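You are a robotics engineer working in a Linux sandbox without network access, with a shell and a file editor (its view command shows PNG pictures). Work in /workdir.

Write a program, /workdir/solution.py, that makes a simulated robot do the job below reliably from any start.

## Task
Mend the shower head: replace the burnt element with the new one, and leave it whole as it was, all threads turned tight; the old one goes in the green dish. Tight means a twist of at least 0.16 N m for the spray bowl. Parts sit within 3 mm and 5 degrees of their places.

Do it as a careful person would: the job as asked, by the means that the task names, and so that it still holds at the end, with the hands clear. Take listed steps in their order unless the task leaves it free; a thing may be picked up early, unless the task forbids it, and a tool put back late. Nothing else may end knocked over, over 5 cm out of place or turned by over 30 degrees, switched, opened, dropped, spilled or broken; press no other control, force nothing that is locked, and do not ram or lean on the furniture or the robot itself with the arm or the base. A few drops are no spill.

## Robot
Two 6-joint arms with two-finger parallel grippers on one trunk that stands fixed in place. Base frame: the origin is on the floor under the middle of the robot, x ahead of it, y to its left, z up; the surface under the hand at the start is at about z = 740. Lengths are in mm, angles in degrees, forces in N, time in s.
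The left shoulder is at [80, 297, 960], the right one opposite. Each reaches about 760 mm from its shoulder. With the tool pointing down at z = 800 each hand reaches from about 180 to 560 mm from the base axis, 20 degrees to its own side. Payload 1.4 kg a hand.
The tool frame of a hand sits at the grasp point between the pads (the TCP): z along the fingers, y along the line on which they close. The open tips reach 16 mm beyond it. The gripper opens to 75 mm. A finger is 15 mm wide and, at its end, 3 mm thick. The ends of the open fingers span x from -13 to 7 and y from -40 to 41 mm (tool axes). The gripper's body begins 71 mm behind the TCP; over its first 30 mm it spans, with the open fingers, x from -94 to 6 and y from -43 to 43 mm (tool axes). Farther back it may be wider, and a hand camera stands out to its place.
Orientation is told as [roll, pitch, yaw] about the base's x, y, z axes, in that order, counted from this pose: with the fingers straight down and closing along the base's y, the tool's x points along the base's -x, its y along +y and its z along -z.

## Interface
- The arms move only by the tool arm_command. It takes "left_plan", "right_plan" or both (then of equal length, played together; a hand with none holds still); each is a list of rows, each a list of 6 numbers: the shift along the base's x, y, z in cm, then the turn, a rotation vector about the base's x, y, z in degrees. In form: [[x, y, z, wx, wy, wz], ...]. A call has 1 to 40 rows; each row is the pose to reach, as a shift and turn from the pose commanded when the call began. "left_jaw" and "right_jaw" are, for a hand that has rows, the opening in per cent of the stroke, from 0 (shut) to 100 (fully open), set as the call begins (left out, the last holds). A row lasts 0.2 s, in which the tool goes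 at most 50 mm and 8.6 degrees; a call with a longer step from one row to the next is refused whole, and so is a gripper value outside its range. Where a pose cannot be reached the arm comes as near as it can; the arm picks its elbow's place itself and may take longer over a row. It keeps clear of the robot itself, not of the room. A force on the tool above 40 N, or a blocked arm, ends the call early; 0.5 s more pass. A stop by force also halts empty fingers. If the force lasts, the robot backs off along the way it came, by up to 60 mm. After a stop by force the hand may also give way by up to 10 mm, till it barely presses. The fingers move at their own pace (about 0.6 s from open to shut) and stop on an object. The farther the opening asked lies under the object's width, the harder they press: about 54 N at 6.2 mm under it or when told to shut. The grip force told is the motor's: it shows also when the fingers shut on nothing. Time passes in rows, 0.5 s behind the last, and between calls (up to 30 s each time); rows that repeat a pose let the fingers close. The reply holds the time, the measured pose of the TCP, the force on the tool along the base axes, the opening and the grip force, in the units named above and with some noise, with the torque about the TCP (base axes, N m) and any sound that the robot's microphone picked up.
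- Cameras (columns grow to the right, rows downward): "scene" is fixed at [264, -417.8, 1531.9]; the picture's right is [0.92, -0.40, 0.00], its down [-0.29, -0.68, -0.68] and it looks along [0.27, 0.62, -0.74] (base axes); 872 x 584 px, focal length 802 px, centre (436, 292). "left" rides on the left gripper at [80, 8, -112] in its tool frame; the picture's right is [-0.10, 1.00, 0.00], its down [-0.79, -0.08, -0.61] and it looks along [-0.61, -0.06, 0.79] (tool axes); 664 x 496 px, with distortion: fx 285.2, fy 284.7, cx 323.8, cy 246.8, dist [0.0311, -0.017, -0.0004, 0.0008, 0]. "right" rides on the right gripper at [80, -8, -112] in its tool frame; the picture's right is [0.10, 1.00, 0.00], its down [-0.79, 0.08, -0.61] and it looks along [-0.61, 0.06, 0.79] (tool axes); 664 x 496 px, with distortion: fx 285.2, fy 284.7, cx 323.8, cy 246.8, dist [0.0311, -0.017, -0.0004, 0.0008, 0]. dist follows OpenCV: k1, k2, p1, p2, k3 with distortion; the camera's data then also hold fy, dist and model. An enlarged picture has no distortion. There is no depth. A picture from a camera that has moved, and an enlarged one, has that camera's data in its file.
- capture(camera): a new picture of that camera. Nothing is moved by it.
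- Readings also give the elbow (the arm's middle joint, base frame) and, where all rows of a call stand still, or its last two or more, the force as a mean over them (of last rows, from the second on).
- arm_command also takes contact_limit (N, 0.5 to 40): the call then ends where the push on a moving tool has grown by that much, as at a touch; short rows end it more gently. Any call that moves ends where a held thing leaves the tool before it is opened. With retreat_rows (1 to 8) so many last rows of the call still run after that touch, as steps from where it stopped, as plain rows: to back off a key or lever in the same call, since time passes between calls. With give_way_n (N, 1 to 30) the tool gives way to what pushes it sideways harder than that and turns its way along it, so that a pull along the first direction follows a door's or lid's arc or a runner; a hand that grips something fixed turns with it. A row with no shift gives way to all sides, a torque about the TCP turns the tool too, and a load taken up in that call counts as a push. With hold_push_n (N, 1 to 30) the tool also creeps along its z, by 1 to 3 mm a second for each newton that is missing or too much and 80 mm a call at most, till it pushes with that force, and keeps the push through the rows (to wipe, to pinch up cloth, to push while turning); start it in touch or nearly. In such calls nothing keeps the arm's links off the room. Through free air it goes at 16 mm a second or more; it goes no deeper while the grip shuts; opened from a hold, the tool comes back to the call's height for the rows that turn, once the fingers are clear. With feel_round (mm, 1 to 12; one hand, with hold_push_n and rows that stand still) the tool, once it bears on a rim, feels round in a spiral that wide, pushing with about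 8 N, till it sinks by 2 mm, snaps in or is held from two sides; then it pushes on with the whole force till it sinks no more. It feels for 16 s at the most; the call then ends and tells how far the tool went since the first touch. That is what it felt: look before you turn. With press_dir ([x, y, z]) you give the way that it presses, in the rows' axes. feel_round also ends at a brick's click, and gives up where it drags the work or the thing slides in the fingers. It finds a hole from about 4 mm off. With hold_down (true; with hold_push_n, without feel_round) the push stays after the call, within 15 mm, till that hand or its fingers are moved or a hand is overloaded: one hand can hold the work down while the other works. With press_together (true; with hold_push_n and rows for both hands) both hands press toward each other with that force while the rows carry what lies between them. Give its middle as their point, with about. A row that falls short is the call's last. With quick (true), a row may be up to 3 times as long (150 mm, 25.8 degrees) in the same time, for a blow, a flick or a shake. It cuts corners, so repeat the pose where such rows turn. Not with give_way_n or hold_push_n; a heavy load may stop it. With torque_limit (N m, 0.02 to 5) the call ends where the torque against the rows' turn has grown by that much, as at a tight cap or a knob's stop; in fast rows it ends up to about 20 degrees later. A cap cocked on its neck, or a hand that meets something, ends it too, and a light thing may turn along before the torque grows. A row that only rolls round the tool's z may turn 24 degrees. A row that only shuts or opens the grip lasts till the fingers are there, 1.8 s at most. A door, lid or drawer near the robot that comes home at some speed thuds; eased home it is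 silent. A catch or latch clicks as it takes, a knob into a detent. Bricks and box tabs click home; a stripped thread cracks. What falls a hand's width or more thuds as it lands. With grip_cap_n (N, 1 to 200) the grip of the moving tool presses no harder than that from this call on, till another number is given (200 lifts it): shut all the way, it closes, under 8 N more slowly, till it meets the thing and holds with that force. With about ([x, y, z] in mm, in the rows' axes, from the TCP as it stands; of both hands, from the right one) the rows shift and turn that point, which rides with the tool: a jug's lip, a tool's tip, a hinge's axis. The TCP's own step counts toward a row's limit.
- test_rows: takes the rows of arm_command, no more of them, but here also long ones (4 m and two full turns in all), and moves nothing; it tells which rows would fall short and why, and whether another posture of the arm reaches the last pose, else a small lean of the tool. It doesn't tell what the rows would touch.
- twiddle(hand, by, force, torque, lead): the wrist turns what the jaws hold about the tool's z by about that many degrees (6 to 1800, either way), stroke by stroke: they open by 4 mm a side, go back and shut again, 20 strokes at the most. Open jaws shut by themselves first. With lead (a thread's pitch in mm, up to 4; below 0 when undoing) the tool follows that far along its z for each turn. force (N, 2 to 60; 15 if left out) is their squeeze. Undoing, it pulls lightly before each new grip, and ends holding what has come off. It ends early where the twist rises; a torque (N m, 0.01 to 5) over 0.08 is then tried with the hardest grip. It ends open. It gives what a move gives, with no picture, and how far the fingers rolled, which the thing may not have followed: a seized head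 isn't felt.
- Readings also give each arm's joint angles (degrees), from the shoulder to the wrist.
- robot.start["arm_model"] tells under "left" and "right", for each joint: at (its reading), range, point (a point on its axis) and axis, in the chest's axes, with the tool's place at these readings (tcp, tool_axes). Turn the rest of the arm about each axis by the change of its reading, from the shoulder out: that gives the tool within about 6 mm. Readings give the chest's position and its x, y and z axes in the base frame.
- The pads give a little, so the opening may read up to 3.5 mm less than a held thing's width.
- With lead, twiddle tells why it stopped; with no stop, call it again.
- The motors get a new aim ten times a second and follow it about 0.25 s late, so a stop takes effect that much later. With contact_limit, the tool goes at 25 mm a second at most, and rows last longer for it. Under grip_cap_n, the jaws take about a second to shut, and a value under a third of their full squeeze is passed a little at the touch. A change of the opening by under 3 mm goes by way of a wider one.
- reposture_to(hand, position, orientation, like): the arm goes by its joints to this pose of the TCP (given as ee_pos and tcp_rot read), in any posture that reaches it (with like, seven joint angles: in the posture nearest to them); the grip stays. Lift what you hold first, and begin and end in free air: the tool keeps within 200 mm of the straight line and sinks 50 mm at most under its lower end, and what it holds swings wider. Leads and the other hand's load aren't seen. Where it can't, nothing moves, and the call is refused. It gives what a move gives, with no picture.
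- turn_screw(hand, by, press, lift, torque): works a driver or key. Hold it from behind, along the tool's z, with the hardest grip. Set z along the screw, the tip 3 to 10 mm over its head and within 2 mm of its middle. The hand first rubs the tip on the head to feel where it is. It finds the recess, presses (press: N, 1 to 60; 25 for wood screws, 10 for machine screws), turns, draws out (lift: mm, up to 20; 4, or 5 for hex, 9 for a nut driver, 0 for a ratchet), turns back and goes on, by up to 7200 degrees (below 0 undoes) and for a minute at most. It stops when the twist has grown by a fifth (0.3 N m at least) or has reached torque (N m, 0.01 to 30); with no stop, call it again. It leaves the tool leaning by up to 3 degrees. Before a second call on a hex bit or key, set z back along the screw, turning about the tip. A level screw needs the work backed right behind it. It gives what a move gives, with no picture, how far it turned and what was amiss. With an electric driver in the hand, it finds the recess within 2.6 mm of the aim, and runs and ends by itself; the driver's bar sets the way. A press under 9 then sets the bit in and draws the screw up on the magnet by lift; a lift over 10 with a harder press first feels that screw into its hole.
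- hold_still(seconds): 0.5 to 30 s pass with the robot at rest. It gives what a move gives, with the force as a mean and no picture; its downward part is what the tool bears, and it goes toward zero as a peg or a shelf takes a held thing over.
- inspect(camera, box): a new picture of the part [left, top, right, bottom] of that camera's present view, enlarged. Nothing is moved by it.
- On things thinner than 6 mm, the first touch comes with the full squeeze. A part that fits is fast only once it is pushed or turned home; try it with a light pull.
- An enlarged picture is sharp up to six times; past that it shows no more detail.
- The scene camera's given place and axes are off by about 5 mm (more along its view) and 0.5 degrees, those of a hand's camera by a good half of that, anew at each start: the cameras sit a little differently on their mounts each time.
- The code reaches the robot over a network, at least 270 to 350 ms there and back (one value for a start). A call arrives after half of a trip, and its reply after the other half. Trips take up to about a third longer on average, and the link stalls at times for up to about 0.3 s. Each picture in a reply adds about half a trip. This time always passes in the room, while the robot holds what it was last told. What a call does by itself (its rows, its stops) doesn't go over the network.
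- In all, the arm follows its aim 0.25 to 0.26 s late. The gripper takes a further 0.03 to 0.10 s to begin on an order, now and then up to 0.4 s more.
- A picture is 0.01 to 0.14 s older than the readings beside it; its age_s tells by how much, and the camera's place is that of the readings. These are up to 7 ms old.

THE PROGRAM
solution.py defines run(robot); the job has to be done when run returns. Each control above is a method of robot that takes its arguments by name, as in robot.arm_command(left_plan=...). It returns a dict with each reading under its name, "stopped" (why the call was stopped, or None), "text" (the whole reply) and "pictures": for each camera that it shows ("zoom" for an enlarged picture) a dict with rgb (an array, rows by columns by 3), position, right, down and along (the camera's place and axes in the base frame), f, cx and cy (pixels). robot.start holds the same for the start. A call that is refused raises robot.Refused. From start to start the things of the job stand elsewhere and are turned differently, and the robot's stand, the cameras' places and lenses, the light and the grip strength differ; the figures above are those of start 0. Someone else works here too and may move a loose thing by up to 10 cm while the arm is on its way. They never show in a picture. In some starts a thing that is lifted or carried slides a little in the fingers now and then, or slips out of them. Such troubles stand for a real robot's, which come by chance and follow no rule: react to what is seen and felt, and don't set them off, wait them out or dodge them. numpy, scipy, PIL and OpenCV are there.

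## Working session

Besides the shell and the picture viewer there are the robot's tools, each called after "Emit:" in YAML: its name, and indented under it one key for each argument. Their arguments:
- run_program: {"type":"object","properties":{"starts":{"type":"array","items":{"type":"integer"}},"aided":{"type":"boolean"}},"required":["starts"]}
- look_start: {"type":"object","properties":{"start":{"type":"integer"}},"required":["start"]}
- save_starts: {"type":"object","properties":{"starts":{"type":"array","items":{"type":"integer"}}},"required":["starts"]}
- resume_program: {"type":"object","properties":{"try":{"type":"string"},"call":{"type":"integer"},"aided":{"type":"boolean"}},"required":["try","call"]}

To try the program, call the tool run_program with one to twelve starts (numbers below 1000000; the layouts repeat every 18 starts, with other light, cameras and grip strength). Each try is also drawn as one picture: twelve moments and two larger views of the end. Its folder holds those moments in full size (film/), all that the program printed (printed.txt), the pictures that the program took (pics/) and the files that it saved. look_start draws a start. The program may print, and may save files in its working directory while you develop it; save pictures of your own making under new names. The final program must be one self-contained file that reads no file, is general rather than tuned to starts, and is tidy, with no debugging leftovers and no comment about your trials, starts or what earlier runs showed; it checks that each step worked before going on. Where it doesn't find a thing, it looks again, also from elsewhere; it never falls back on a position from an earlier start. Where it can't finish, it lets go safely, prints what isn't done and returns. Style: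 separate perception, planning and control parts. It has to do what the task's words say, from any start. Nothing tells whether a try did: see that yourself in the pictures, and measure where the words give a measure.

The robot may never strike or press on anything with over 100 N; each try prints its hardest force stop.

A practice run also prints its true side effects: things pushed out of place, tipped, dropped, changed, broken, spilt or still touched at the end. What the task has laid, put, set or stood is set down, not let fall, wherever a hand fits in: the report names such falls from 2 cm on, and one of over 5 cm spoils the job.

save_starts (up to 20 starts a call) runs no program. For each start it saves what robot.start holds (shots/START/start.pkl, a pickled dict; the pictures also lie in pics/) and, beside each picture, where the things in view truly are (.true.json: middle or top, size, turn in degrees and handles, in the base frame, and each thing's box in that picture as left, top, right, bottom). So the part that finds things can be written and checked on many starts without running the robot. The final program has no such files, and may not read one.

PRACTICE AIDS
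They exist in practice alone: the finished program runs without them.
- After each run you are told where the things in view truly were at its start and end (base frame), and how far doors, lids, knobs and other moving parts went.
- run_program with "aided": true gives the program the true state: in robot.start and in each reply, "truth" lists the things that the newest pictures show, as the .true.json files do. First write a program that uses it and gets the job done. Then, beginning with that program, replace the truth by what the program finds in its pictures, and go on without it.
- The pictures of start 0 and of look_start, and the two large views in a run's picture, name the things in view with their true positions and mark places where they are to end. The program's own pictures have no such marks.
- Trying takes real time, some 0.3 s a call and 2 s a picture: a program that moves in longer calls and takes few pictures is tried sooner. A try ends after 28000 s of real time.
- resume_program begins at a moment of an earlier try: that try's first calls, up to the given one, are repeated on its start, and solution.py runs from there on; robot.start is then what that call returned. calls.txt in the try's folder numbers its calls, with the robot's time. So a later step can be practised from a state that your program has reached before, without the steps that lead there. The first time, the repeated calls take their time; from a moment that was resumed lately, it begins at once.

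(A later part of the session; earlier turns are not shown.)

```bash
cd /workdir; cat src/c_view.py src/d_find.py; cat src/b_parts.py
```

```text
# ======================================================================================
# Perception
# ======================================================================================

MAP_BORDER = 300


def camera_of(picture):
    u, _, vt = np.linalg.svd(np.stack([picture["right"], picture["down"], picture["along"]], 1))
    return Pose(picture["position"], u @ vt)


class View:
    """One picture without distortion, with its camera. `hulls` are bodies that block the sight."""

    def __init__(self, picture, hulls=(), camera=None):
        rgb = np.ascontiguousarray(picture["rgb"])
        self.f = float(picture["f"])
        self.centre = np.array([picture["cx"], picture["cy"]], float) - 0.5
        if picture.get("dist") is not None:
            lens = np.array([[self.f, 0, self.centre[0]], [0, picture["fy"], self.centre[1]], [0, 0, 1]])
            plain = lens.copy()
            plain[1, 1] = self.f
            rgb = cv2.undistort(rgb, lens, np.asarray(picture["dist"], float), None, plain)
        self.camera = camera or camera_of(picture)
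        self.rgb = rgb
        self.size = np.array(rgb.shape[1::-1])
        self.tone = np.log(cv2.GaussianBlur(rgb.astype(np.float32), (0, 0), 0.9) + 25)
        self.maps = {}
        self.blocked = np.zeros(rgb.shape[:2], np.uint8)
        for hull in hulls:
            outline = cv2.convexHull(np.clip(self.project(hull), -2e4, 2e4).astype(np.int32))
            cv2.fillConvexPoly(self.blocked, outline, 1)

    def project(self, points):
        q = self.camera.local(points)
        return self.centre + self.f * q[..., :2] / np.maximum(q[..., 2:], 1.0)

    def rays(self, pixels):
        q = (np.asarray(pixels, float) - self.centre) / self.f
        return unit(np.concatenate([q, np.ones_like(q[..., :1])], -1) @ self.camera.R.T)

    def on_plane(self, pixels, point, normal=Z):
        """Where the rays of these pixels meet a plane."""
        rays = self.rays(pixels)
        return self.camera.p + rays * (((point - self.camera.p) @ normal) / (rays @ normal))[..., None]

    def scale(self, point):
        """Pixels per mm at a point."""
        return self.f / max(self.camera.local(point)[2], 1.0)

    def shows(self, pixels, border=2):
        inside = np.all((pixels >= border) & (pixels < self.size - 1 - border), axis=-1)
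        at = np.clip(np.round(pixels), 0, self.size - 1).astype(int)
        return inside & (self.blocked[at[..., 1], at[..., 0]] == 0)

    @staticmethod
    def sample(image, pixels):
        grid = np.asarray(pixels, np.float32).reshape(len(pixels), -1, 2)
        values = cv2.remap(image, grid, None, cv2.INTER_LINEAR, borderMode=cv2.BORDER_REPLICATE)
        return values.reshape(np.shape(pixels)[:-1] + image.shape[2:])


class Fit:
    """A pose found in a picture, and the share of the model's edges that were met there."""

    def __init__(self, pose, share=0.0, count=0):
        self.pose, self.share, self.count = pose, share, count


def visible_edges(view, shape, pose, others=(), clip=True):
    """The part's edge points that should show (in its frame) with their pixels and normals.

    Where the lighter side is known (`signed`), the normal points to it.
    """
    eye = pose.local(view.camera.p)
    points, tangents, lighter = shape.edges(eye, max(6.0 / view.scale(pose.p), 0.5))
    world = pose.at(points)
    keep = ~shape.hides(eye, points)
    for other, place in others:
        keep &= ~other.hides(place.local(view.camera.p), place.local(world), grow=1.0)
    pixels = view.project(world)
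    normals = unit(view.project(pose.at(points + 0.1 * tangents)) - pixels)[:, ::-1] * [1, -1]
    side = np.sum((view.project(pose.at(points + 0.1 * lighter)) - pixels) * normals, 1)
    normals[side < 0] *= -1
    if clip:
        keep &= view.shows(pixels)
    return points[keep], pixels[keep], normals[keep], np.any(lighter != 0, 1)[keep]


def nearest_edges(view, pixels, normals, signed, reach):
    """For each point: the offset (px) along its normal to the likeliest edge, and its contrast."""
    steps = np.arange(-int(reach) - 3, int(reach) + 4)
    across = normals[:, ::-1] * [1, -1]
    grid = (pixels[:, None, None] + steps[None, :, None, None] * normals[:, None, None]
            + np.array([-2, 0, 2])[None, None, :, None] * across[:, None, None])
    line = view.sample(view.tone, grid).mean(2)
    change = line[:, 2:] - line[:, :-2]
    rise = np.linalg.norm(change, axis=2)
    before, here, after = rise[:, :-2], rise[:, 1:-1], rise[:, 2:]
    offsets = steps[2:-2]
    merit = np.sqrt(np.minimum(here, 0.5)) * np.exp(-(offsets / (reach + 1.0)) ** 2)
    merit *= (here >= before) & (here > after) & (~signed[:, None] | (change[:, 1:-1].sum(2) > 0))
    rows, best = np.arange(len(pixels)), merit.argmax(1)
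    a, b, c = before[rows, best], here[rows, best], after[rows, best]
    between = np.clip(0.5 * (a - c) / np.minimum(a - 2 * b + c, -1e-6), -0.5, 0.5)
    return offsets[best] + between, b * (merit[rows, best] > 0)


def solve_pose(view, pose, points, targets, normals, trust, spread, prior, sway):
    """Moves the pose so that its points meet their target pixels, along the given normals.

    sway: how far the position (mm), the tilt and the spin (degrees) may lie from `prior`.
    Returns the pose and what each point misses by (px).
    """
    stiffness = 1.0 / np.array([sway[0]] * 3 + [sway[1], sway[1], sway[2]]) ** 2
    middle = Z * points[:, 2].mean()
    for _ in range(3):
        world = pose.at(points)
        miss = np.sum((targets - view.project(world)) * normals, 1)
        q = view.camera.local(world)
        pull = np.column_stack([normals, -np.sum(normals * q[:, :2], 1) / q[:, 2]]) * (view.f / q[:, 2:])
        pull = pull @ view.camera.R.T @ pose.R
        slope = np.hstack([pull, np.radians(np.cross(points - middle, pull))])
        weight = trust / (1 + (miss / spread) ** 2) ** 2 / 4.0
        drift = np.r_[pose.local(prior.at(middle)) - middle, turn_vector(pose.R.T @ prior.R)]
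        step = np.linalg.solve(slope.T @ (slope * weight[:, None]) + np.diag(stiffness),
                               slope.T @ (weight * miss) + stiffness * drift)
        pose = pose.turned(turn(pose.R @ step[3:]), pose.at(middle)).shifted(pose.R @ step[:3])
    return pose, np.sum((targets - view.project(pose.at(points))) * normals, 1)


def refine(view, shape, pose, others=(), reach=3.0, prior=None, sway=(20.0, 5.0, 0.01)):
    """Moves the pose, which may be `reach` mm off, till the model's edges lie on the picture's."""
    prior = prior or pose
    scale = view.scale(pose.at(Z * shape.height / 2))
    fit = Fit(pose)
    for span in np.geomspace(max(reach * scale, 3.0), 2.5, 6):
        points, pixels, normals, signed = visible_edges(view, shape, pose, others)
        if len(points) < 12:
            return Fit(pose)
        offsets, contrast = nearest_edges(view, pixels, normals, signed, span)
        trust = np.clip((contrast - 0.025) / 0.1, 0, 1)
        pose, miss = solve_pose(view, pose, points, pixels + offsets[:, None] * normals, normals,
                                trust, 0.3 * span, prior, sway)
        met = trust * (np.abs(miss) < max(1.0, 0.3 * scale))
        fit = Fit(pose, float(met.mean()), float(met.sum()))
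    return fit


def edge_maps(view, shrink):
    """How strongly an edge shows at or next to each pixel, for 16 directions of its lighter side."""
    tone = cv2.resize(view.tone, None, fx=1 / shrink, fy=1 / shrink, interpolation=cv2.INTER_AREA)
    gx, gy = (cv2.Sobel(tone, cv2.CV_32F, *order) / 4 for order in ((1, 0), (0, 1)))
    xx, xy, yy = (gx * gx).sum(2), (gx * gy).sum(2), (gy * gy).sum(2)
    strength = np.clip((np.sqrt(xx + yy) - 0.03) / 0.2, 0, 1)
    strength *= 1 - cv2.resize(view.blocked, tone.shape[1::-1], interpolation=cv2.INTER_NEAREST)
    direction = 0.5 * np.arctan2(2 * xy, xx - yy)
    gx, gy = gx.sum(2), gy.sum(2)
    maps = []
    for a in np.arange(16) * np.pi / 8:
        match = strength * np.cos(direction - a) ** 8 * (gx * np.cos(a) + gy * np.sin(a) > 0)
        match = cv2.GaussianBlur(cv2.dilate(match.astype(np.float32), np.ones((3, 3))), (0, 0), 0.8)
        maps.append(match - 0.5 * cv2.blur(match, (15, 15)))
    return maps + [np.maximum(maps[k], maps[k - 8]) for k in range(16)]


def search(view, shape, guesses, reach, others=(), keep=4, detail=45):
    """Slides the outline of each guessed pose over the picture; returns the best scores and poses.

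    detail: the part's radius in pixels, at most, when the picture is shrunk for this.
    """
    centre = guesses[0].at(Z * shape.height / 2)
    shrink = max(1.0, round(2 * view.scale(centre) * max(shape.radius, 20) / detail) / 2)
    n = int(np.clip(reach * view.scale(centre) / shrink, 2, MAP_BORDER / 2))
    if shrink not in view.maps:
        view.maps[shrink] = [np.pad(m, MAP_BORDER) for m in edge_maps(view, shrink)]
    found = []
    for guess in guesses:
        _, pixels, normals, signed = visible_edges(view, shape, guess, others, clip=False)
        cells = np.round((pixels + 0.5) / shrink - 0.5).astype(int) + MAP_BORDER - n
        bins = np.round(np.arctan2(normals[:, 1], normals[:, 0]) * 8 / np.pi).astype(int) % 16 + 16 * ~signed
        score = np.zeros((2 * n + 1, 2 * n + 1), np.float32)
        for (x, y), k in zip(cells, bins):
            window = view.maps[shrink][k][max(y, 0):y + 2 * n + 1, max(x, 0):x + 2 * n + 1]
            if min(x, y) >= 0 and window.shape == score.shape:
                score += window
        score /= max(len(cells), 20)
        middle = guess.at(Z * shape.height / 2)
        for _ in range(2):
            y, x = np.unravel_index(score.argmax(), score.shape)
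            ray = view.rays(view.project(middle) + shrink * np.array([x - n, y - n]))
            found.append((float(score[y, x]), guess.turned(swing(middle - view.camera.p, ray), view.camera.p)))
            score[max(y - 4, 0):y + 5, max(x - 4, 0):x + 5] = -1
    return sorted(found, key=lambda item: -item[0])[:keep]


def locate(view, shape, guess, reach, others=(), sway=(20.0, 5.0, 0.01)):
    """Finds a part that lies within `reach` mm of the guess."""
    sight = unit(guess.at(Z * shape.height / 2) - view.camera.p)
    depths = np.linspace(-1, 1, 5) * min(reach, 15.0)
    starts = search(view, shape, [guess.shifted(sight * d) for d in depths], reach, others)
    fits = [refine(view, shape, start, others, 3.0, guess, sway) for _, start in starts]
    best = max(fits, key=lambda fit: fit.count)
    return refine(view, shape, best.pose, others, 1.5, guess, sway)


def dark_spots(view, size):
    """Pixel centres of small dark spots, about `size` pixels across."""
    grey = cv2.GaussianBlur(view.rgb.astype(np.float32).mean(2), (0, 0), 0.6)
    kernel = cv2.getStructuringElement(cv2.MORPH_ELLIPSE, (int(size * 1.2) * 2 + 3,) * 2)
    ground = cv2.morphologyEx(grey, cv2.MORPH_CLOSE, kernel)
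    depth = (ground - grey) / (ground + 10)
    count, labels, stats, _ = cv2.connectedComponentsWithStats((depth > 0.18).astype(np.uint8))
    rows, columns = np.indices(grey.shape)
    mass, x, y = (np.bincount(labels.ravel(), (depth * term).ravel(), count) for term in (1, columns, rows))
    fits = (stats[:, 4] > 0.12 * size ** 2) & (stats[:, 2:4].max(1) < 2.2 * size + 2)
    spots = np.column_stack([x, y])[fits] / mass[fits, None]
    return spots[view.shows(spots)]


def fit_nozzles(view, pose):
    """Sharpens a bowl's pose, its spin included (up to the pattern's period), on its nozzles."""
    scale = view.scale(pose.at(Z * FACE))
    spots = dark_spots(view, 2.2 * scale)
    if len(spots) < 25:
        return Fit(pose)
    tree = cKDTree(spots)
    on_face = pose.local(view.on_plane(spots, pose.at(Z * FACE), pose.axis))
    on_face = on_face[np.abs(np.hypot(on_face[:, 0], on_face[:, 1]) - 32) < 14, :2]
    pattern = cKDTree(NOZZLES[:, :2])
    shifts = np.array(list(itertools.product(np.linspace(-2.4, 2.4, 7), repeat=2)))
    trials = []
    for spin in np.arange(-0.5, 0.5, 1 / 40) * NOZZLE_PERIOD:
        gaps = pattern.query((on_face - shifts[:, None]) @ turn(Z * spin)[:2, :2])[0]
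        score = np.exp(-gaps ** 2 / 1.5).sum(1)
        trials.append((score.max(), spin, shifts[score.argmax()]))
    best = Fit(pose)
    for _, spin, shift in sorted(trials, key=lambda trial: -trial[0])[:4]:
        trial = pose @ Pose([*shift, 0], turn(Z * spin))
        open_ = view.shows(view.project(trial.at(NOZZLES))) & ~BOWL.hides(trial.local(view.camera.p), NOZZLES, 0.5)
        points = NOZZLES[open_]
        if len(points) < 25:
            continue
        for spread in (1.0, 0.7, 0.4, 0.25):
            nearest = spots[tree.query(view.project(trial.at(points)))[1]]
            trial, miss = solve_pose(view, trial, np.repeat(points, 2, 0), np.repeat(nearest, 2, 0),
                                     np.tile(np.eye(2), (len(points), 1)), 1.0, spread * scale, trial, (20, 10, 10))
        met = np.linalg.norm(miss.reshape(-1, 2), axis=1) < max(0.25 * scale, 0.6)
        if met.sum() > best.count:
            best = Fit(trial, float(met.mean()), float(met.sum()))
    return best


def fit_pins(view, pose):
    """Gives an element's pose the spin (up to half a turn) at which its brass pins show."""
    rgb = cv2.GaussianBlur(view.rgb.astype(np.float32), (0, 0), 0.9)
    brass = np.clip(((rgb[..., 1] - rgb[..., 2]) / (rgb[..., 1] + 8) - 0.5) / 0.12, -1, 1)
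    eye = pose.local(view.camera.p)
    across = unit(np.cross(Z, eye))
    pin = np.array([across * x + Z * h for h in np.arange(-0.1, PIN_LENGTH, 0.2) for x in np.arange(-1.9, 2, 0.2)
                    if abs(x) < 1.2 + 0.4 * h])
    best = Fit(pose)
    for spin in np.arange(-90, 90, 1.0):
        points = np.concatenate([pin + turn(Z * spin) @ Y * y for y in (-PIN_OFFSET, PIN_OFFSET)])
        pixels = view.project(pose.at(points))
        votes = view.sample(brass, pixels) * (view.shows(pixels) & ~ELEMENT.hides(eye, points))
        if votes.sum() > max(best.count, 25):
            best = Fit(pose @ Pose(R=turn(Z * spin)), votes.sum() / np.abs(votes).sum(), votes.sum())
    return best


def fit_holes(view, pose):
    """Gives the housing's pose the spin, within 14 degrees, at which the socket's two holes show."""
    span = np.arange(-4.4, 4.5, 0.2)
    patch = np.array([[x, y, SOCKET_TOP] for x in span for y in span if np.hypot(x, y) < 4.4])
    inside = np.hypot(patch[:, 0], patch[:, 1]) < HOLE_RADIUS

    def contrast(spin, y):
        tone = view.sample(view.tone, view.project(pose.at(patch + turn(Z * spin) @ Y * y)))
        unlike = np.minimum(np.linalg.norm(tone - np.median(tone[~inside], 0), axis=1), 0.5)
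        return unlike[inside].mean() - unlike[~inside].mean()
    spin = max(np.arange(-14, 14.1, 0.5), key=lambda spin: contrast(spin, PIN_OFFSET) + contrast(spin, -PIN_OFFSET))
    return pose @ Pose(R=turn(Z * spin))


def is_blue(tone):
    return (tone[..., 2] - tone[..., 0] > 0.38) & (tone[..., 2] - tone[..., 1] > 0.12)


def is_red(tone):
    warm, yellow = tone[..., 0] - tone[..., 1], tone[..., 1] - tone[..., 2]
    return (warm > 0.42) & (warm - yellow > 0.32)


def is_dull(tone):
    return np.ptp(tone, axis=-1) < 0.5


def is_green(tone):
    return (tone[..., 1] - tone[..., 0] > 0.08) & (2 * tone[..., 1] - tone[..., 0] - tone[..., 2] > 0.33)


def is_wood(tone):
    return (tone[..., 0] - tone[..., 2] > 0.45) & (tone[..., 1] - tone[..., 2] > 0.25) & (tone[..., 0] > 4.7)


def patches(view, colour, height, least):
    """Middles of the patches of a colour (over `least` mm square), laid at a height; largest first."""
    mask = (colour(view.tone) & (view.blocked == 0)).astype(np.uint8)
    _, _, stats, middles = cv2.connectedComponentsWithStats(cv2.morphologyEx(mask, cv2.MORPH_OPEN, np.ones((2, 2))))
    found = []
    for pixels, middle in zip(stats[1:, 4], middles[1:]):
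        if view.rays(middle)[2] < -0.05:
            point = view.on_plane(middle, Z * height)
            area = pixels / view.scale(point) ** 2
            if area > least and np.all((point[:2] > WORK_AREA[0]) & (point[:2] < WORK_AREA[1])):
                found.append((area, point))
    return [point for _, point in sorted(found, key=lambda item: -item[0])]


def at_height(view, pose, shape, height):
    """Slides a pose along the line of sight till its middle lies at a height."""
    middle = pose.at(Z * shape.height / 2)
    return pose.shifted(view.on_plane(view.project(middle), Z * height) - middle)


def find_handle(view, bowl):
    """The heading of the white handle under the screwed-on bowl, or None."""
    headings = np.arange(0, 360, 2.0)
    plumb = Pose(bowl.p, swing(Z, bowl.axis))
    white = np.median(view.sample(view.tone, view.project(plumb.at(0.95 * NOZZLES + Z * 2.8))), 0)

    def whiteness(across):
        strip = np.array([[r, y, 22 - BOWL_SEAT] for r in np.arange(66, 110, 4) for y in across], float)
        points = np.concatenate([strip @ turn(Z * a).T for a in headings])
        pixels, eye = view.project(plumb.at(points)), plumb.local(view.camera.p)
        seen = view.shows(pixels) & ~BOWL.hides(eye, points, 4)
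        seen &= ~HOUSING.hides(eye + Z * BOWL_SEAT, points + Z * BOWL_SEAT, 4)
        tone = view.sample(view.tone, pixels) - white
        return (seen & (tone.min(1) > -0.4) & (np.ptp(tone, axis=1) < 0.25)).reshape(len(headings), -1).mean(1)

    score = whiteness((-5, 0, 5)) - whiteness((-32, 32))
    if score.max() < 0.35:
        return None
    offsets = wrap(headings - headings[score.argmax()])
    near = (np.abs(offsets) < 16) & (score > 0)
    return headings[score.argmax()] + np.average(offsets[near], weights=score[near])


def find_dish(view, near, reach):
    """Fits the dish (origin on its floor) within `reach` of a point, by its rim: its floor may gleam."""
    cell, border = 2.0, 44
    span = np.arange(-reach - border * cell, reach + border * cell + 1, cell)
    square = np.stack(np.meshgrid(*[np.arange(-border, border + 1) * cell] * 2), -1)
    patterns = {}
    for yaw in np.arange(0, 90, 5.0):
        beyond = np.linalg.norm(np.maximum(np.abs(square @ turn(Z * yaw)[:2, :2]) - 40, 0), axis=-1) - 13
        rim, around = np.abs(beyond) < 2.5, np.abs(beyond - 9) < 5
        patterns[yaw] = (rim / rim.sum() - 0.5 * around / around.sum()).astype(np.float32)
    best = Fit(None)
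    for rise in np.arange(-24, 25, 4.0) if view.scale(near) > 1.2 else [0.0]:
        plane = np.stack(np.broadcast_arrays(near[0] + span, near[1] + span[:, None], BOARD_TOP + 20 + rise), -1)
        pixels = view.project(plane)
        green = view.shows(pixels) & (view.camera.local(plane)[..., 2] > 20) & is_green(view.sample(view.tone, pixels))
        for yaw, pattern in patterns.items():
            score = cv2.matchTemplate(green.astype(np.float32), pattern, cv2.TM_CCORR)
            row, column = np.unravel_index(score.argmax(), score.shape)
            if score.max() > best.share:
                best = Fit(Pose([*plane[row + border, column + border, :2], BOARD_TOP + 4], turn(Z * yaw)), score.max())
    return best


def dish_filled(view, dish):
    """Whether something dark that isn't green lies in the dish."""
    span = np.arange(-46, 47, 2.0)
    tone = view.sample(view.tone, view.project(dish.at([[x, y, 16] for x in span for y in span])))
    return np.mean((tone[:, 0] > tone[:, 1] - 0.03) & (tone[:, 1] < 4.9)) > 0.06


def resting_poses(shape, spot, step):
    """The ways in which a part can stand or lie on a spot."""
    lying = [turn(Z * angle) @ turn(Y * 90) for angle in np.arange(0, 360, step)]
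    return [Pose(spot)] + [Pose(spot + Z * shape.radius - R @ Z * shape.height / 2, R) for R in lying]


def top_shows(view, shape, pose, colour):
    """Whether the top end of a part has a colour."""
    radius, height = shape.profile[-2]
    points = [[0, 0, height - 8]] + [turn(Z * a) @ [radius / 2, 0, height - 4] for a in (0, 90, 180, 270)]
    return colour(view.sample(view.tone, view.project(pose.at(points)))).mean() > 0.5


def likely_spots(view, shape, colour, spots):
    """Where on the board a part seems to stand or lie in a wide picture, likeliest first."""
    found = []
    for spot in spots:
        if view.camera.local(spot)[2] > 100 and view.shows(view.project(spot)):
            for score, pose in search(view, shape, resting_poses(shape, spot, 20), 45, keep=3, detail=20):
                middle = at_height(view, pose, shape, spot[2] + shape.height / 2).at(Z * shape.height / 2)
                if top_shows(view, shape, pose, colour):
                    found.append((score, middle - Z * shape.height / 2))
    found.sort(key=lambda item: -item[0])
    return [spot for k, (_, spot) in enumerate(found)
            if all(np.linalg.norm(spot - better) > shape.radius for _, better in found[:k])]


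def fit_resting(view, shape, colour, spot):
    """Fits a part that stands or lies about a spot, in an enlarged picture."""
    fits = [Fit(Pose(spot))]
    for _, start in search(view, shape, resting_poses(shape, spot, 12), 30, keep=8, detail=25):
        fit = refine(view, shape, start, reach=4.0, sway=(20.0, 15.0, 0.01))
        if top_shows(view, shape, fit.pose, colour):
            fits.append(fit)
    return max(fits, key=lambda fit: fit.share * fit.count)


BOARD_TOP = 752.0
WORK_AREA = np.array([[230.0, -480.0], [730.0, 680.0]])
BOARD_SPAN = np.array([[-110.0, -360.0], [230.0, 360.0]])   # from the housing; x along its handle

CRADLE = [(30, 51, 14), (30, -51, 14), (-59, 0, 14), (92, 0, 32)]   # its blocks: x, y and radius

RIM, FLOOR, SOCKET_TOP = 45.0, 30.0, 39.0                   # heights in the housing
PIN_OFFSET, PIN_LENGTH, HOLE_RADIUS = 9.0, 8.0, 2.5
ELEMENT_SEAT = SOCKET_TOP - PIN_LENGTH
THREAD_PITCH, THREAD_LENGTH = 3.0, 7.5
FINGERTIP = 16.0                                            # beyond the tool's origin
FACE, BOWL_SEAT = 55.2, 36.0                                # the bowl's face; its foot when tight

HOUSING = Shape(
    [(0, 0), (52, 0), (52, RIM), (46.8, RIM), (46.8, FLOOR), (23.4, FLOOR), (23.4, SOCKET_TOP), (0, SOCKET_TOP)],
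    rings=[ring(52, RIM, INWARD), ring(46.8, RIM, OUTWARD), ring(52, 30.2, ABOVE), ring(53.1, 26.8, (1, -1)),
           ring(23.4, SOCKET_TOP), ring(23.4, FLOOR, OUTWARD)],
    walls=[wall(52, 30.2, 52, RIM, INWARD), wall(23.4, FLOOR, 23.4, SOCKET_TOP, OUTWARD)])
HOUSING_SIDE = Shape(HOUSING.profile, HOUSING.rings + [ring(52, 0, ABOVE)],
                     HOUSING.walls + [wall(52, 2, 52, 26, INWARD)])

CHAMBER = Shape([(0, 0), (27, 0), (27, 56), (0, 56)],
                rings=[ring(27, 0), ring(24.5, 0, OUTWARD), ring(27, 56), ring(7, 56, OUTWARD)],
                walls=[wall(27, 0, 27, 56)])

ELEMENT = Shape([(0, 8), (16, 8), (16, 13), (14, 13), (14, 38), (16, 38), (16, 49), (0, 49)],
                rings=[ring(16, 8), ring(16, 13), ring(16, 38), ring(15.9, 49)],
                walls=[wall(16, 8, 16, 13), wall(14, 15, 14, 37), wall(16, 38, 16, 48.5)])

BOWL = Shape([(0, 0), (56, 0), (56, 13), (47.2, 51), (47.2, FACE), (16.2, FACE), (16.2, 72), (0, 72)],
             rings=[ring(56, 0), ring(47.2, FACE), ring(44, FACE, OUTWARD), ring(16.2, FACE, OUTWARD),
                    ring(16.3, 72)],
             walls=[wall(56, 0, 56, 13, INWARD), wall(56, 13, 47, 51, INWARD), wall(16.4, FACE, 16.4, 72, OUTWARD)])
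NOZZLES = np.array([turn(Z * 360 * k / n) @ [r, 0, FACE]
                    for r, n in ((23, 24), (29, 30), (35, 36), (40, 42)) for k in range(n)])
NOZZLE_PERIOD = 60.0


def finger_outline(width):
    """The edges of both fingers against what lies behind them, in the tool frame."""
    lines = []
    for side in (-1, 1):
        def at(x, thickness, z):
            return x, side * (width / 2 + thickness), z
        lines += [(at(6, 0.4, 14.9), at(6, 1.8, 14.9), Z),
                  (at(6, 3.4, 13), at(6, 6.8, -6), side * Y),
                  (at(6, 8.8, -14), at(6, 18.85, -38), side * Y),
                  (at(-11.8, 0.2, 8), at(-38.3, 1.8, -22), -side * Y)]
    return Shape(lines=lines)


def hand_hulls(width):
    """Convex hulls (tool frame) of what the hand's own camera sees of the hand."""
    tip = [(7, -1, 16), (7, 3.5, 16), (-7, -1, 17), (7, 8.5, -10), (-29, -1, -10), (7, -1, -10)]
    root = [(7, 8.5, -10), (-29, -1, -10), (7, -1, -10), (7, 27, -50), (7, 27, -70), (7, -1, -70), (-80, -1, -52)]
    hulls = [(np.array(part) + [0, width / 2, 0]) * [1, side, 1] for part in (tip, root) for side in (-1, 1)]
    return hulls + [np.array(list(itertools.product((-94, 7), (-60, 60), (-60, -100))), float)]
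```

```bash
cd /workdir; cat src/e_plan.py src/f_control.py
```

```text
# ======================================================================================
# Planning
# ======================================================================================

ARM_BASES = {"left": np.array([60.0, 300.0, 960.0]), "right": np.array([60.0, -300.0, 960.0])}
UPPER_ARM, FOREARM = 264.0, 252.2
PAD = np.array([0.0, 0.0, 8.0])        # the point of the tool frame that goes onto a part's axis
CAMERA = np.array([87.0, 0.0, -121.0])


def bearing(side, point):
    return heading(np.asarray(point) - ARM_BASES[side])


def tool_yaw(side, tool):
    """The heading of a tool pose, within half a turn of the arm's own."""
    return bearing(side, tool.p) + wrap(heading(tool.R[:, 1]) - 90 - bearing(side, tool.p))


def joint_margin(side, tool):
    """How far the arm stays from its nearest limit (mm of reach or degrees of a wrist joint)."""
    wrist = tool.at([-43.9, 0, -166.3])
    out = unit(flat(wrist - ARM_BASES[side]))
    across = np.cross(Z, out)
    pointing = unit(tool.axis - (tool.axis @ across) * across)
    span = wrist - 73.7 * pointing - ARM_BASES[side] - 20 * out
    length = min(np.linalg.norm(span), UPPER_ARM + FOREARM - 0.01)
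    bend = np.arccos(np.clip((FOREARM ** 2 + length ** 2 - UPPER_ARM ** 2) / (2 * FOREARM * length), -1, 1))
    pitch = np.degrees(np.arctan2(span[2], span @ out) - bend - np.arctan2(pointing[2], pointing @ out)) - 14.15
    sideways = np.degrees(np.arcsin(tool.axis @ across))
    roll = angle_between(across - (across @ tool.axis) * tool.axis, tool.R[:, 1])
    return min(UPPER_ARM + FOREARM - np.linalg.norm(span), span @ out - 90,
               84 - abs(wrap(pitch)), 88 - abs(sideways), 118 - roll)


def grasp_pose(point, yaw, lean, roll=0.0):
    """The tool pose that has the pads at a point."""
    axes = attitude(yaw, lean, roll)
    return Pose(point - axes @ PAD, axes)


class Body:
    """The hand and its load as upright pegs: a point of the tool frame, a radius and a depth."""

    def __init__(self, width, load=None, grip=None):
        finger = [(0, 2, 11, 7), (-10, 4, -10, 16), (-5, 13, -50, 15), (-45, 13, -50, 18), (-78, 10, -60, 16)]
        balls = [(x, side * (width / 2 + y), z, r) for x, y, z, r in finger for side in (-1, 1)]
        balls += [(*CAMERA, 24), (40, 0, -121, 12), (-20, 0, -100, 36), (-65, 0, -100, 36), (-44, 0, -166, 45)]
        self.balls = np.array(balls, float)
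        self.load, self.grip = load, grip

    def pegs(self, tool):
        """Rows of x, y, lowest z and radius."""
        radii = self.balls[:, 3]
        pegs = np.column_stack([tool.at(self.balls[:, :3]) - np.outer(radii, Z), radii])
        if self.load:
            pegs = np.vstack([pegs, load_pegs(self.load, tool @ self.grip)])
        return pegs


def load_pegs(shape, pose):
    droop = shape.radius * np.hypot(*pose.axis[:2])
    return np.array([[*(pose.at(Z * h) - Z * droop), shape.radius] for h in (0, shape.height)])


class Obstacles:
    """What stands on the board, as upright posts (x, y, top, radius), and the card behind it."""

    def __init__(self, posts=(), board=None):
        self.posts = np.array(posts, float).reshape(-1, 4)
        self.board = board

    def gaps(self, pegs):
        """Sideways and upward gaps between each peg and each post."""
        apart = np.linalg.norm(pegs[:, None, :2] - self.posts[:, :2], axis=2)
        return apart - pegs[:, None, 3] - self.posts[:, 3], pegs[:, None, 2] - self.posts[:, 2]

    def clearance(self, pegs):
        room = np.maximum(*self.gaps(pegs)).min(initial=100.0)
        if self.board:
            room = min(room, (BOARD_SPAN[1, 0] + 15 - self.board.local(pegs[:, :3])[:, 0] - pegs[:, 3]).min())
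        return room

    def lift(self, pegs, margin):
        """How far the pegs must rise to keep the margin from the board and from all posts."""
        sideways, upward = self.gaps(pegs)
        return margin - min(upward[sideways < margin + 10].min(initial=1e3), pegs[:, 2].min() - BOARD_TOP)


def between(side, start, goal, fractions):
    """Poses on the way from start to goal, swinging round the arm's base."""
    base = ARM_BASES[side]
    polar = np.array([[bearing(side, pose.p), np.linalg.norm(flat(pose.p - base)), pose.p[2] - base[2],
                       tool_yaw(side, pose)] for pose in (start, goal)])
    first, last = (turn(-Z * yaw) @ pose.R for yaw, pose in zip(polar[:, 3], (start, goal)))
    rest = turn_vector(last @ first.T)
    poses = []
    for f in fractions:
        angle, radius, height, yaw = polar[0] + f * (polar[1] - polar[0])
        poses.append(Pose(base + turn(Z * angle) @ [radius, 0, height], turn(Z * yaw) @ turn(f * rest) @ first))
    return poses


def relieved(side, tool):
    """The tool pose, leaning outward as far as the arm needs it."""
    if joint_margin(side, tool) > 10:
        return tool
    across = np.cross(unit(flat(tool.p - ARM_BASES[side])), Z)
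    lean = max(range(0, 41, 4), key=lambda a: min(joint_margin(side, tool.turned(turn(across * a))), 10) - a / 8)
    return tool.turned(turn(across * lean))


def raised(poses, body, obstacles, margin):
    """Poses of a way, lifted into one hump over the obstacles."""
    needed = np.array([pose.p[2] + max(obstacles.lift(body.pegs(pose), margin), 0) for pose in poses])
    steps = np.arange(len(poses))
    sloped = (needed - 14.0 * np.maximum(np.abs(steps[:, None] - steps) - 1, 0)).max(1)
    heights = np.maximum(sloped, np.minimum(np.maximum.accumulate(needed), np.maximum.accumulate(needed[::-1])[::-1]))
    return [pose.shifted(Z * (z - pose.p[2])) for pose, z in zip(poses, heights)]


def route(side, start, goal, body, obstacles, margin):
    """A low way over the obstacles: straight up, across and straight down, as needed."""
    sweep = np.linalg.norm(flat(goal.p - start.p)) + 2.5 * np.linalg.norm(turn_vector(goal.R @ start.R.T))
    poses = raised(between(side, start, goal, np.linspace(0, 1, int(sweep / 12) + 2)), body, obstacles, margin)
    return raised([relieved(side, pose) for pose in poses], body, obstacles, margin) + [goal]


def paced(start, poses, step, angle):
    """Poses along a way at an even pace: at most `step` mm and `angle` degrees apart."""
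    way = [start] + list(poses)
    turns = [turn_vector(b.R @ a.R.T) for a, b in zip(way, way[1:])]
    costs = [max(np.linalg.norm(b.p - a.p) / step, np.linalg.norm(w) / angle, 1e-6)
             for a, b, w in zip(way, way[1:], turns)]
    marks = np.r_[0, np.cumsum(costs)]
    result = []
    for mark in np.linspace(0, marks[-1], int(np.ceil(marks[-1])) + 1)[1:]:
        k = min(np.searchsorted(marks, mark) - 1, len(costs) - 1)
        f = (mark - marks[k]) / costs[k]
        result.append(Pose(way[k].p + f * (way[k + 1].p - way[k].p), turn(f * turns[k]) @ way[k].R))
    return result


def ease(side, poses, body, obstacles):
    """A merit of a set of tool poses: negative if one is out of reach or touches something."""
    reach = min(joint_margin(side, pose) for pose in poses) - 6
    room = min(obstacles.clearance(body.pegs(pose)) for pose in poses) - 4
    worst = min(reach, room, min(pose.at(CAMERA)[2] for pose in poses) - BOARD_TOP - 38)
    return worst if worst < 0 else np.sqrt(min(reach, 40)) + np.sqrt(min(room, 25))


def yaws_around(side, point, spread=115):
    return bearing(side, point) + np.arange(-spread, spread + 1, 5.0)


# ======================================================================================
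# Control
# ======================================================================================

FULL_OPENING = 75.0
BRISK, STEADY, GENTLE = (30.0, 7.0), (16.0, 5.0), (6.0, 3.0)      # mm and degrees a row
HOP = 12.0
HEADROOM = 28.0                        # under what is carried, which may slide down in the fingers


class Trouble(Exception):
    """A step that didn't work."""


class Lost(Trouble):
    """A part is no longer where it was expected, in the hand or on the board."""


class Rig:
    """The link to the robot, with its latest readings."""

    def __init__(self, robot):
        self.robot = robot
        self.readings = dict(robot.start)
        self.sounds = ""
        self.wide = {name: View(picture) for name, picture in robot.start["pictures"].items()}

    def call(self, control, **arguments):
        try:
            reply = getattr(self.robot, control)(**arguments)
        except self.robot.Refused as refusal:
            raise Trouble(f"{control} was refused: {refusal}") from refusal
        self.readings.update(reply)
        self.sounds += "".join(line for line in reply["text"].splitlines() if line.startswith("heard"))
        return reply

    def listen(self):
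        """What was heard since the last listening."""
        sounds, self.sounds = self.sounds, ""
        return sounds

    def picture(self, name, point=None, radius=None):
        """A camera's whole picture, or an enlarged one of a ball (in the camera's frame)."""
        if point is None:
            return self.call("capture", camera=name)["pictures"][name]
        wide, depth = self.wide[name], max(point[2], 40.0)
        half = wide.size / 2 * np.clip(2 * wide.f * radius / depth / wide.size[1], 1 / 6, 1)
        middle = np.clip(wide.centre + wide.f * point[:2] / depth, half, wide.size - half)
        box = [int(round(edge)) for edge in (*(middle - half), *(middle + half))]
        return self.call("inspect", camera=name, box=box)["pictures"]["zoom"]


class SceneCamera:
    """The fixed camera; `offset` makes it agree with the left hand."""

    def __init__(self, rig):
        self.rig = rig
        self.offset = np.zeros(3)

    def look(self, point=None, radius=None):
        local = None if point is None else self.rig.wide["scene"].camera.local(point - self.offset)
        picture = self.rig.picture("scene", local, radius)
        return View(picture, camera=camera_of(picture).shifted(self.offset))


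class Hand:
    """One arm with its gripper and camera.

    The joints read a few degrees off, so poses are levelled by `tilt`, which is taken from
    upright parts that the camera sees, and the camera's place is set right on the fingers.
    """

    def __init__(self, rig, side):
        self.rig, self.side = rig, side
        self.tilt = np.eye(3)
        self.eye = self.mount = self.pose.inverse() @ rig.wide[side].camera
        self.load = self.grip = None

    def reading(self, name):
        return self.rig.readings[f"{self.side}_{name}"]

    @property
    def pose(self):
        axes = Rotation.from_euler("xyz", self.reading("tcp_rot"), degrees=True).as_matrix()
        return Pose(self.reading("ee_pos"), self.tilt @ axes @ FINGERS_DOWN)

    @property
    def yaw(self):
        """The heading of the fingers, counted the way that the wrist can turn."""
        return tool_yaw(self.side, self.pose)

    @property
    def width(self):
        return float(self.reading("width"))

    @property
    def held(self):
        return self.pose @ self.grip

    @property
    def body(self):
        return Body(self.width, self.load and self.load.shape, self.grip)

    def look(self, point=None, radius=None, masked=True):
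        local = None if point is None else (self.pose @ self.eye).local(point)
        picture = self.rig.picture(self.side, local, radius)
        tool = camera_of(picture) @ self.mount.inverse()
        self.rig.readings[f"{self.side}_ee_pos"] = tool.p
        self.rig.readings[f"{self.side}_tcp_rot"] = Rotation.from_matrix(tool.R @ FINGERS_DOWN).as_euler("xyz", True)
        hulls = [self.pose.at(hull) for hull in hand_hulls(self.width)] if masked else []
        return View(picture, hulls, self.pose @ self.eye)

    def calibrate(self):
        """Finds where the camera really sits, from the outline of the open fingers."""
        view = self.look(self.pose.at(Z * -12), 50, masked=False)
        fit = locate(view, finger_outline(FULL_OPENING), self.pose, 8, sway=(4, 0.05, 0.05))
        if fit.share > 0.6:
            self.eye = fit.pose.inverse() @ view.camera
        return fit.share > 0.6

    def level(self, upright, *others):
        """Takes a part that stands upright as the plumb line; returns the poses set right."""
        correction = swing(upright.axis, Z)
        self.tilt = correction @ self.tilt
        return [pose.turned(correction, self.pose.p) for pose in (upright, *others)]

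    def play(self, poses, origin=None, **options):
        """Plays poses as rows, counted from `origin` (the present pose). Returns why it stopped."""
        origin = origin or self.pose
        for first in range(0, len(poses), 40):
            rows = [[*map(float, (pose.p - origin.p) / 10), *map(float, turn_vector(pose.R @ origin.R.T))]
                    for pose in poses[first:first + 40]]
            reply = self.rig.call("arm_command", **{f"{self.side}_plan": rows}, **options)
            if reply["stopped"]:
                return reply["stopped"]
            origin = poses[first:first + 40][-1]
        return None

    def follow(self, *legs, pace=STEADY, origin=None, opening=None, **options):
        """Goes along legs, each a list of poses, at an even pace and comes to rest."""
        if opening is not None:
            options[f"{self.side}_jaw"] = float(np.clip(100 * opening / FULL_OPENING, 0, 100))
        rows = [origin or self.pose]
        for leg in legs:
            rows += paced(rows[-1], leg, *pace)
        stop = self.play(rows[1:] + rows[-1:], origin, **options)
        if self.load and self.width < self.load.width - 8:
            part, self.load = self.load, None
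            part.lose(self.held)
            raise Lost(f"the {part.name} slipped out of the fingers")
        return stop

    def hop(self, goal, *before, pace=GENTLE, **options):
        """Goes to a pose nearby, always with the same descent: the joints' friction then acts alike."""
        up = HOP * unit(Z - 0.25 * unit(flat(goal.p - ARM_BASES[self.side])))
        start = before[-1][-1] if before else self.pose
        rise = [start.shifted(Z * max(goal.p[2] + up[2] - start.p[2], 0))]
        descent = [[goal.shifted(up * share)] for share in (1, 0.55, 0.25, 0.1, 0)]
        return self.follow(*before, rise, *descent, pace=pace, **options)

    def shift(self, offset, pace=GENTLE, **options):
        return self.follow([self.pose.shifted(offset)], pace=pace, **options)

    def travel(self, goal, obstacles, opening=None):
        """Goes to a pose over whatever stands in the way."""
        body = self.body if opening is None else Body(max(opening, self.width))
        way = route(self.side, self.pose, goal, body, obstacles, HEADROOM)
        stop = self.follow(way, pace=STEADY if self.load else BRISK, opening=opening)
        if np.linalg.norm(self.pose.p - goal.p) > 30:
            raise Trouble(f"the {self.side} hand didn't get to its goal ({stop or 'out of reach'})")

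    def turn_along(self, way, rise, **options):
        """Turns the hand round a knob along a rehearsed way, rising meanwhile."""
        poses = []
        for f in np.linspace(0, len(way) - 1, 40):
            k = min(int(f), len(way) - 2)
            a, b = way[k], way[k + 1]
            axes = turn((f - k) * turn_vector(b.R @ a.R.T)) @ a.R
            pad = a.at(PAD) + (f - k) * (b.at(PAD) - a.at(PAD)) + Z * rise * f / (len(way) - 1)
            poses.append(Pose(pad - axes @ PAD, axes))
        return self.follow(poses[1:], origin=poses[0], **options)

    def holding(self, place):
        """The tool pose that has the load at a pose."""
        return place @ self.grip.inverse()

    def standing_on(self, spot, yaw):
        """The load's pose when it stands on a spot, with the hand at a yaw."""
        return Pose(spot, turn(Z * (yaw - self.yaw)) @ swing(self.held.axis, Z) @ self.held.R)

    def lying_on(self, spot, yaw):
        axes = turn(Z * (yaw - self.yaw)) @ swing(self.held.axis, flat(self.held.axis)) @ self.held.R
        return Pose(spot + Z * self.load.shape.radius - axes @ Z * self.load.shape.height / 2, axes)

    def open(self, opening):
        self.load = None
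        self.follow([self.pose], opening=opening)

    def close(self, force):
        self.follow([self.pose], opening=0, grip_cap_n=float(force))

    def press(self, force, seconds=1.0, **options):
        """Creeps straight down till the tool pushes with a force."""
        return self.play([self.pose] * int(seconds * 5), hold_push_n=float(force), press_dir=[0, 0, -1], **options)
```

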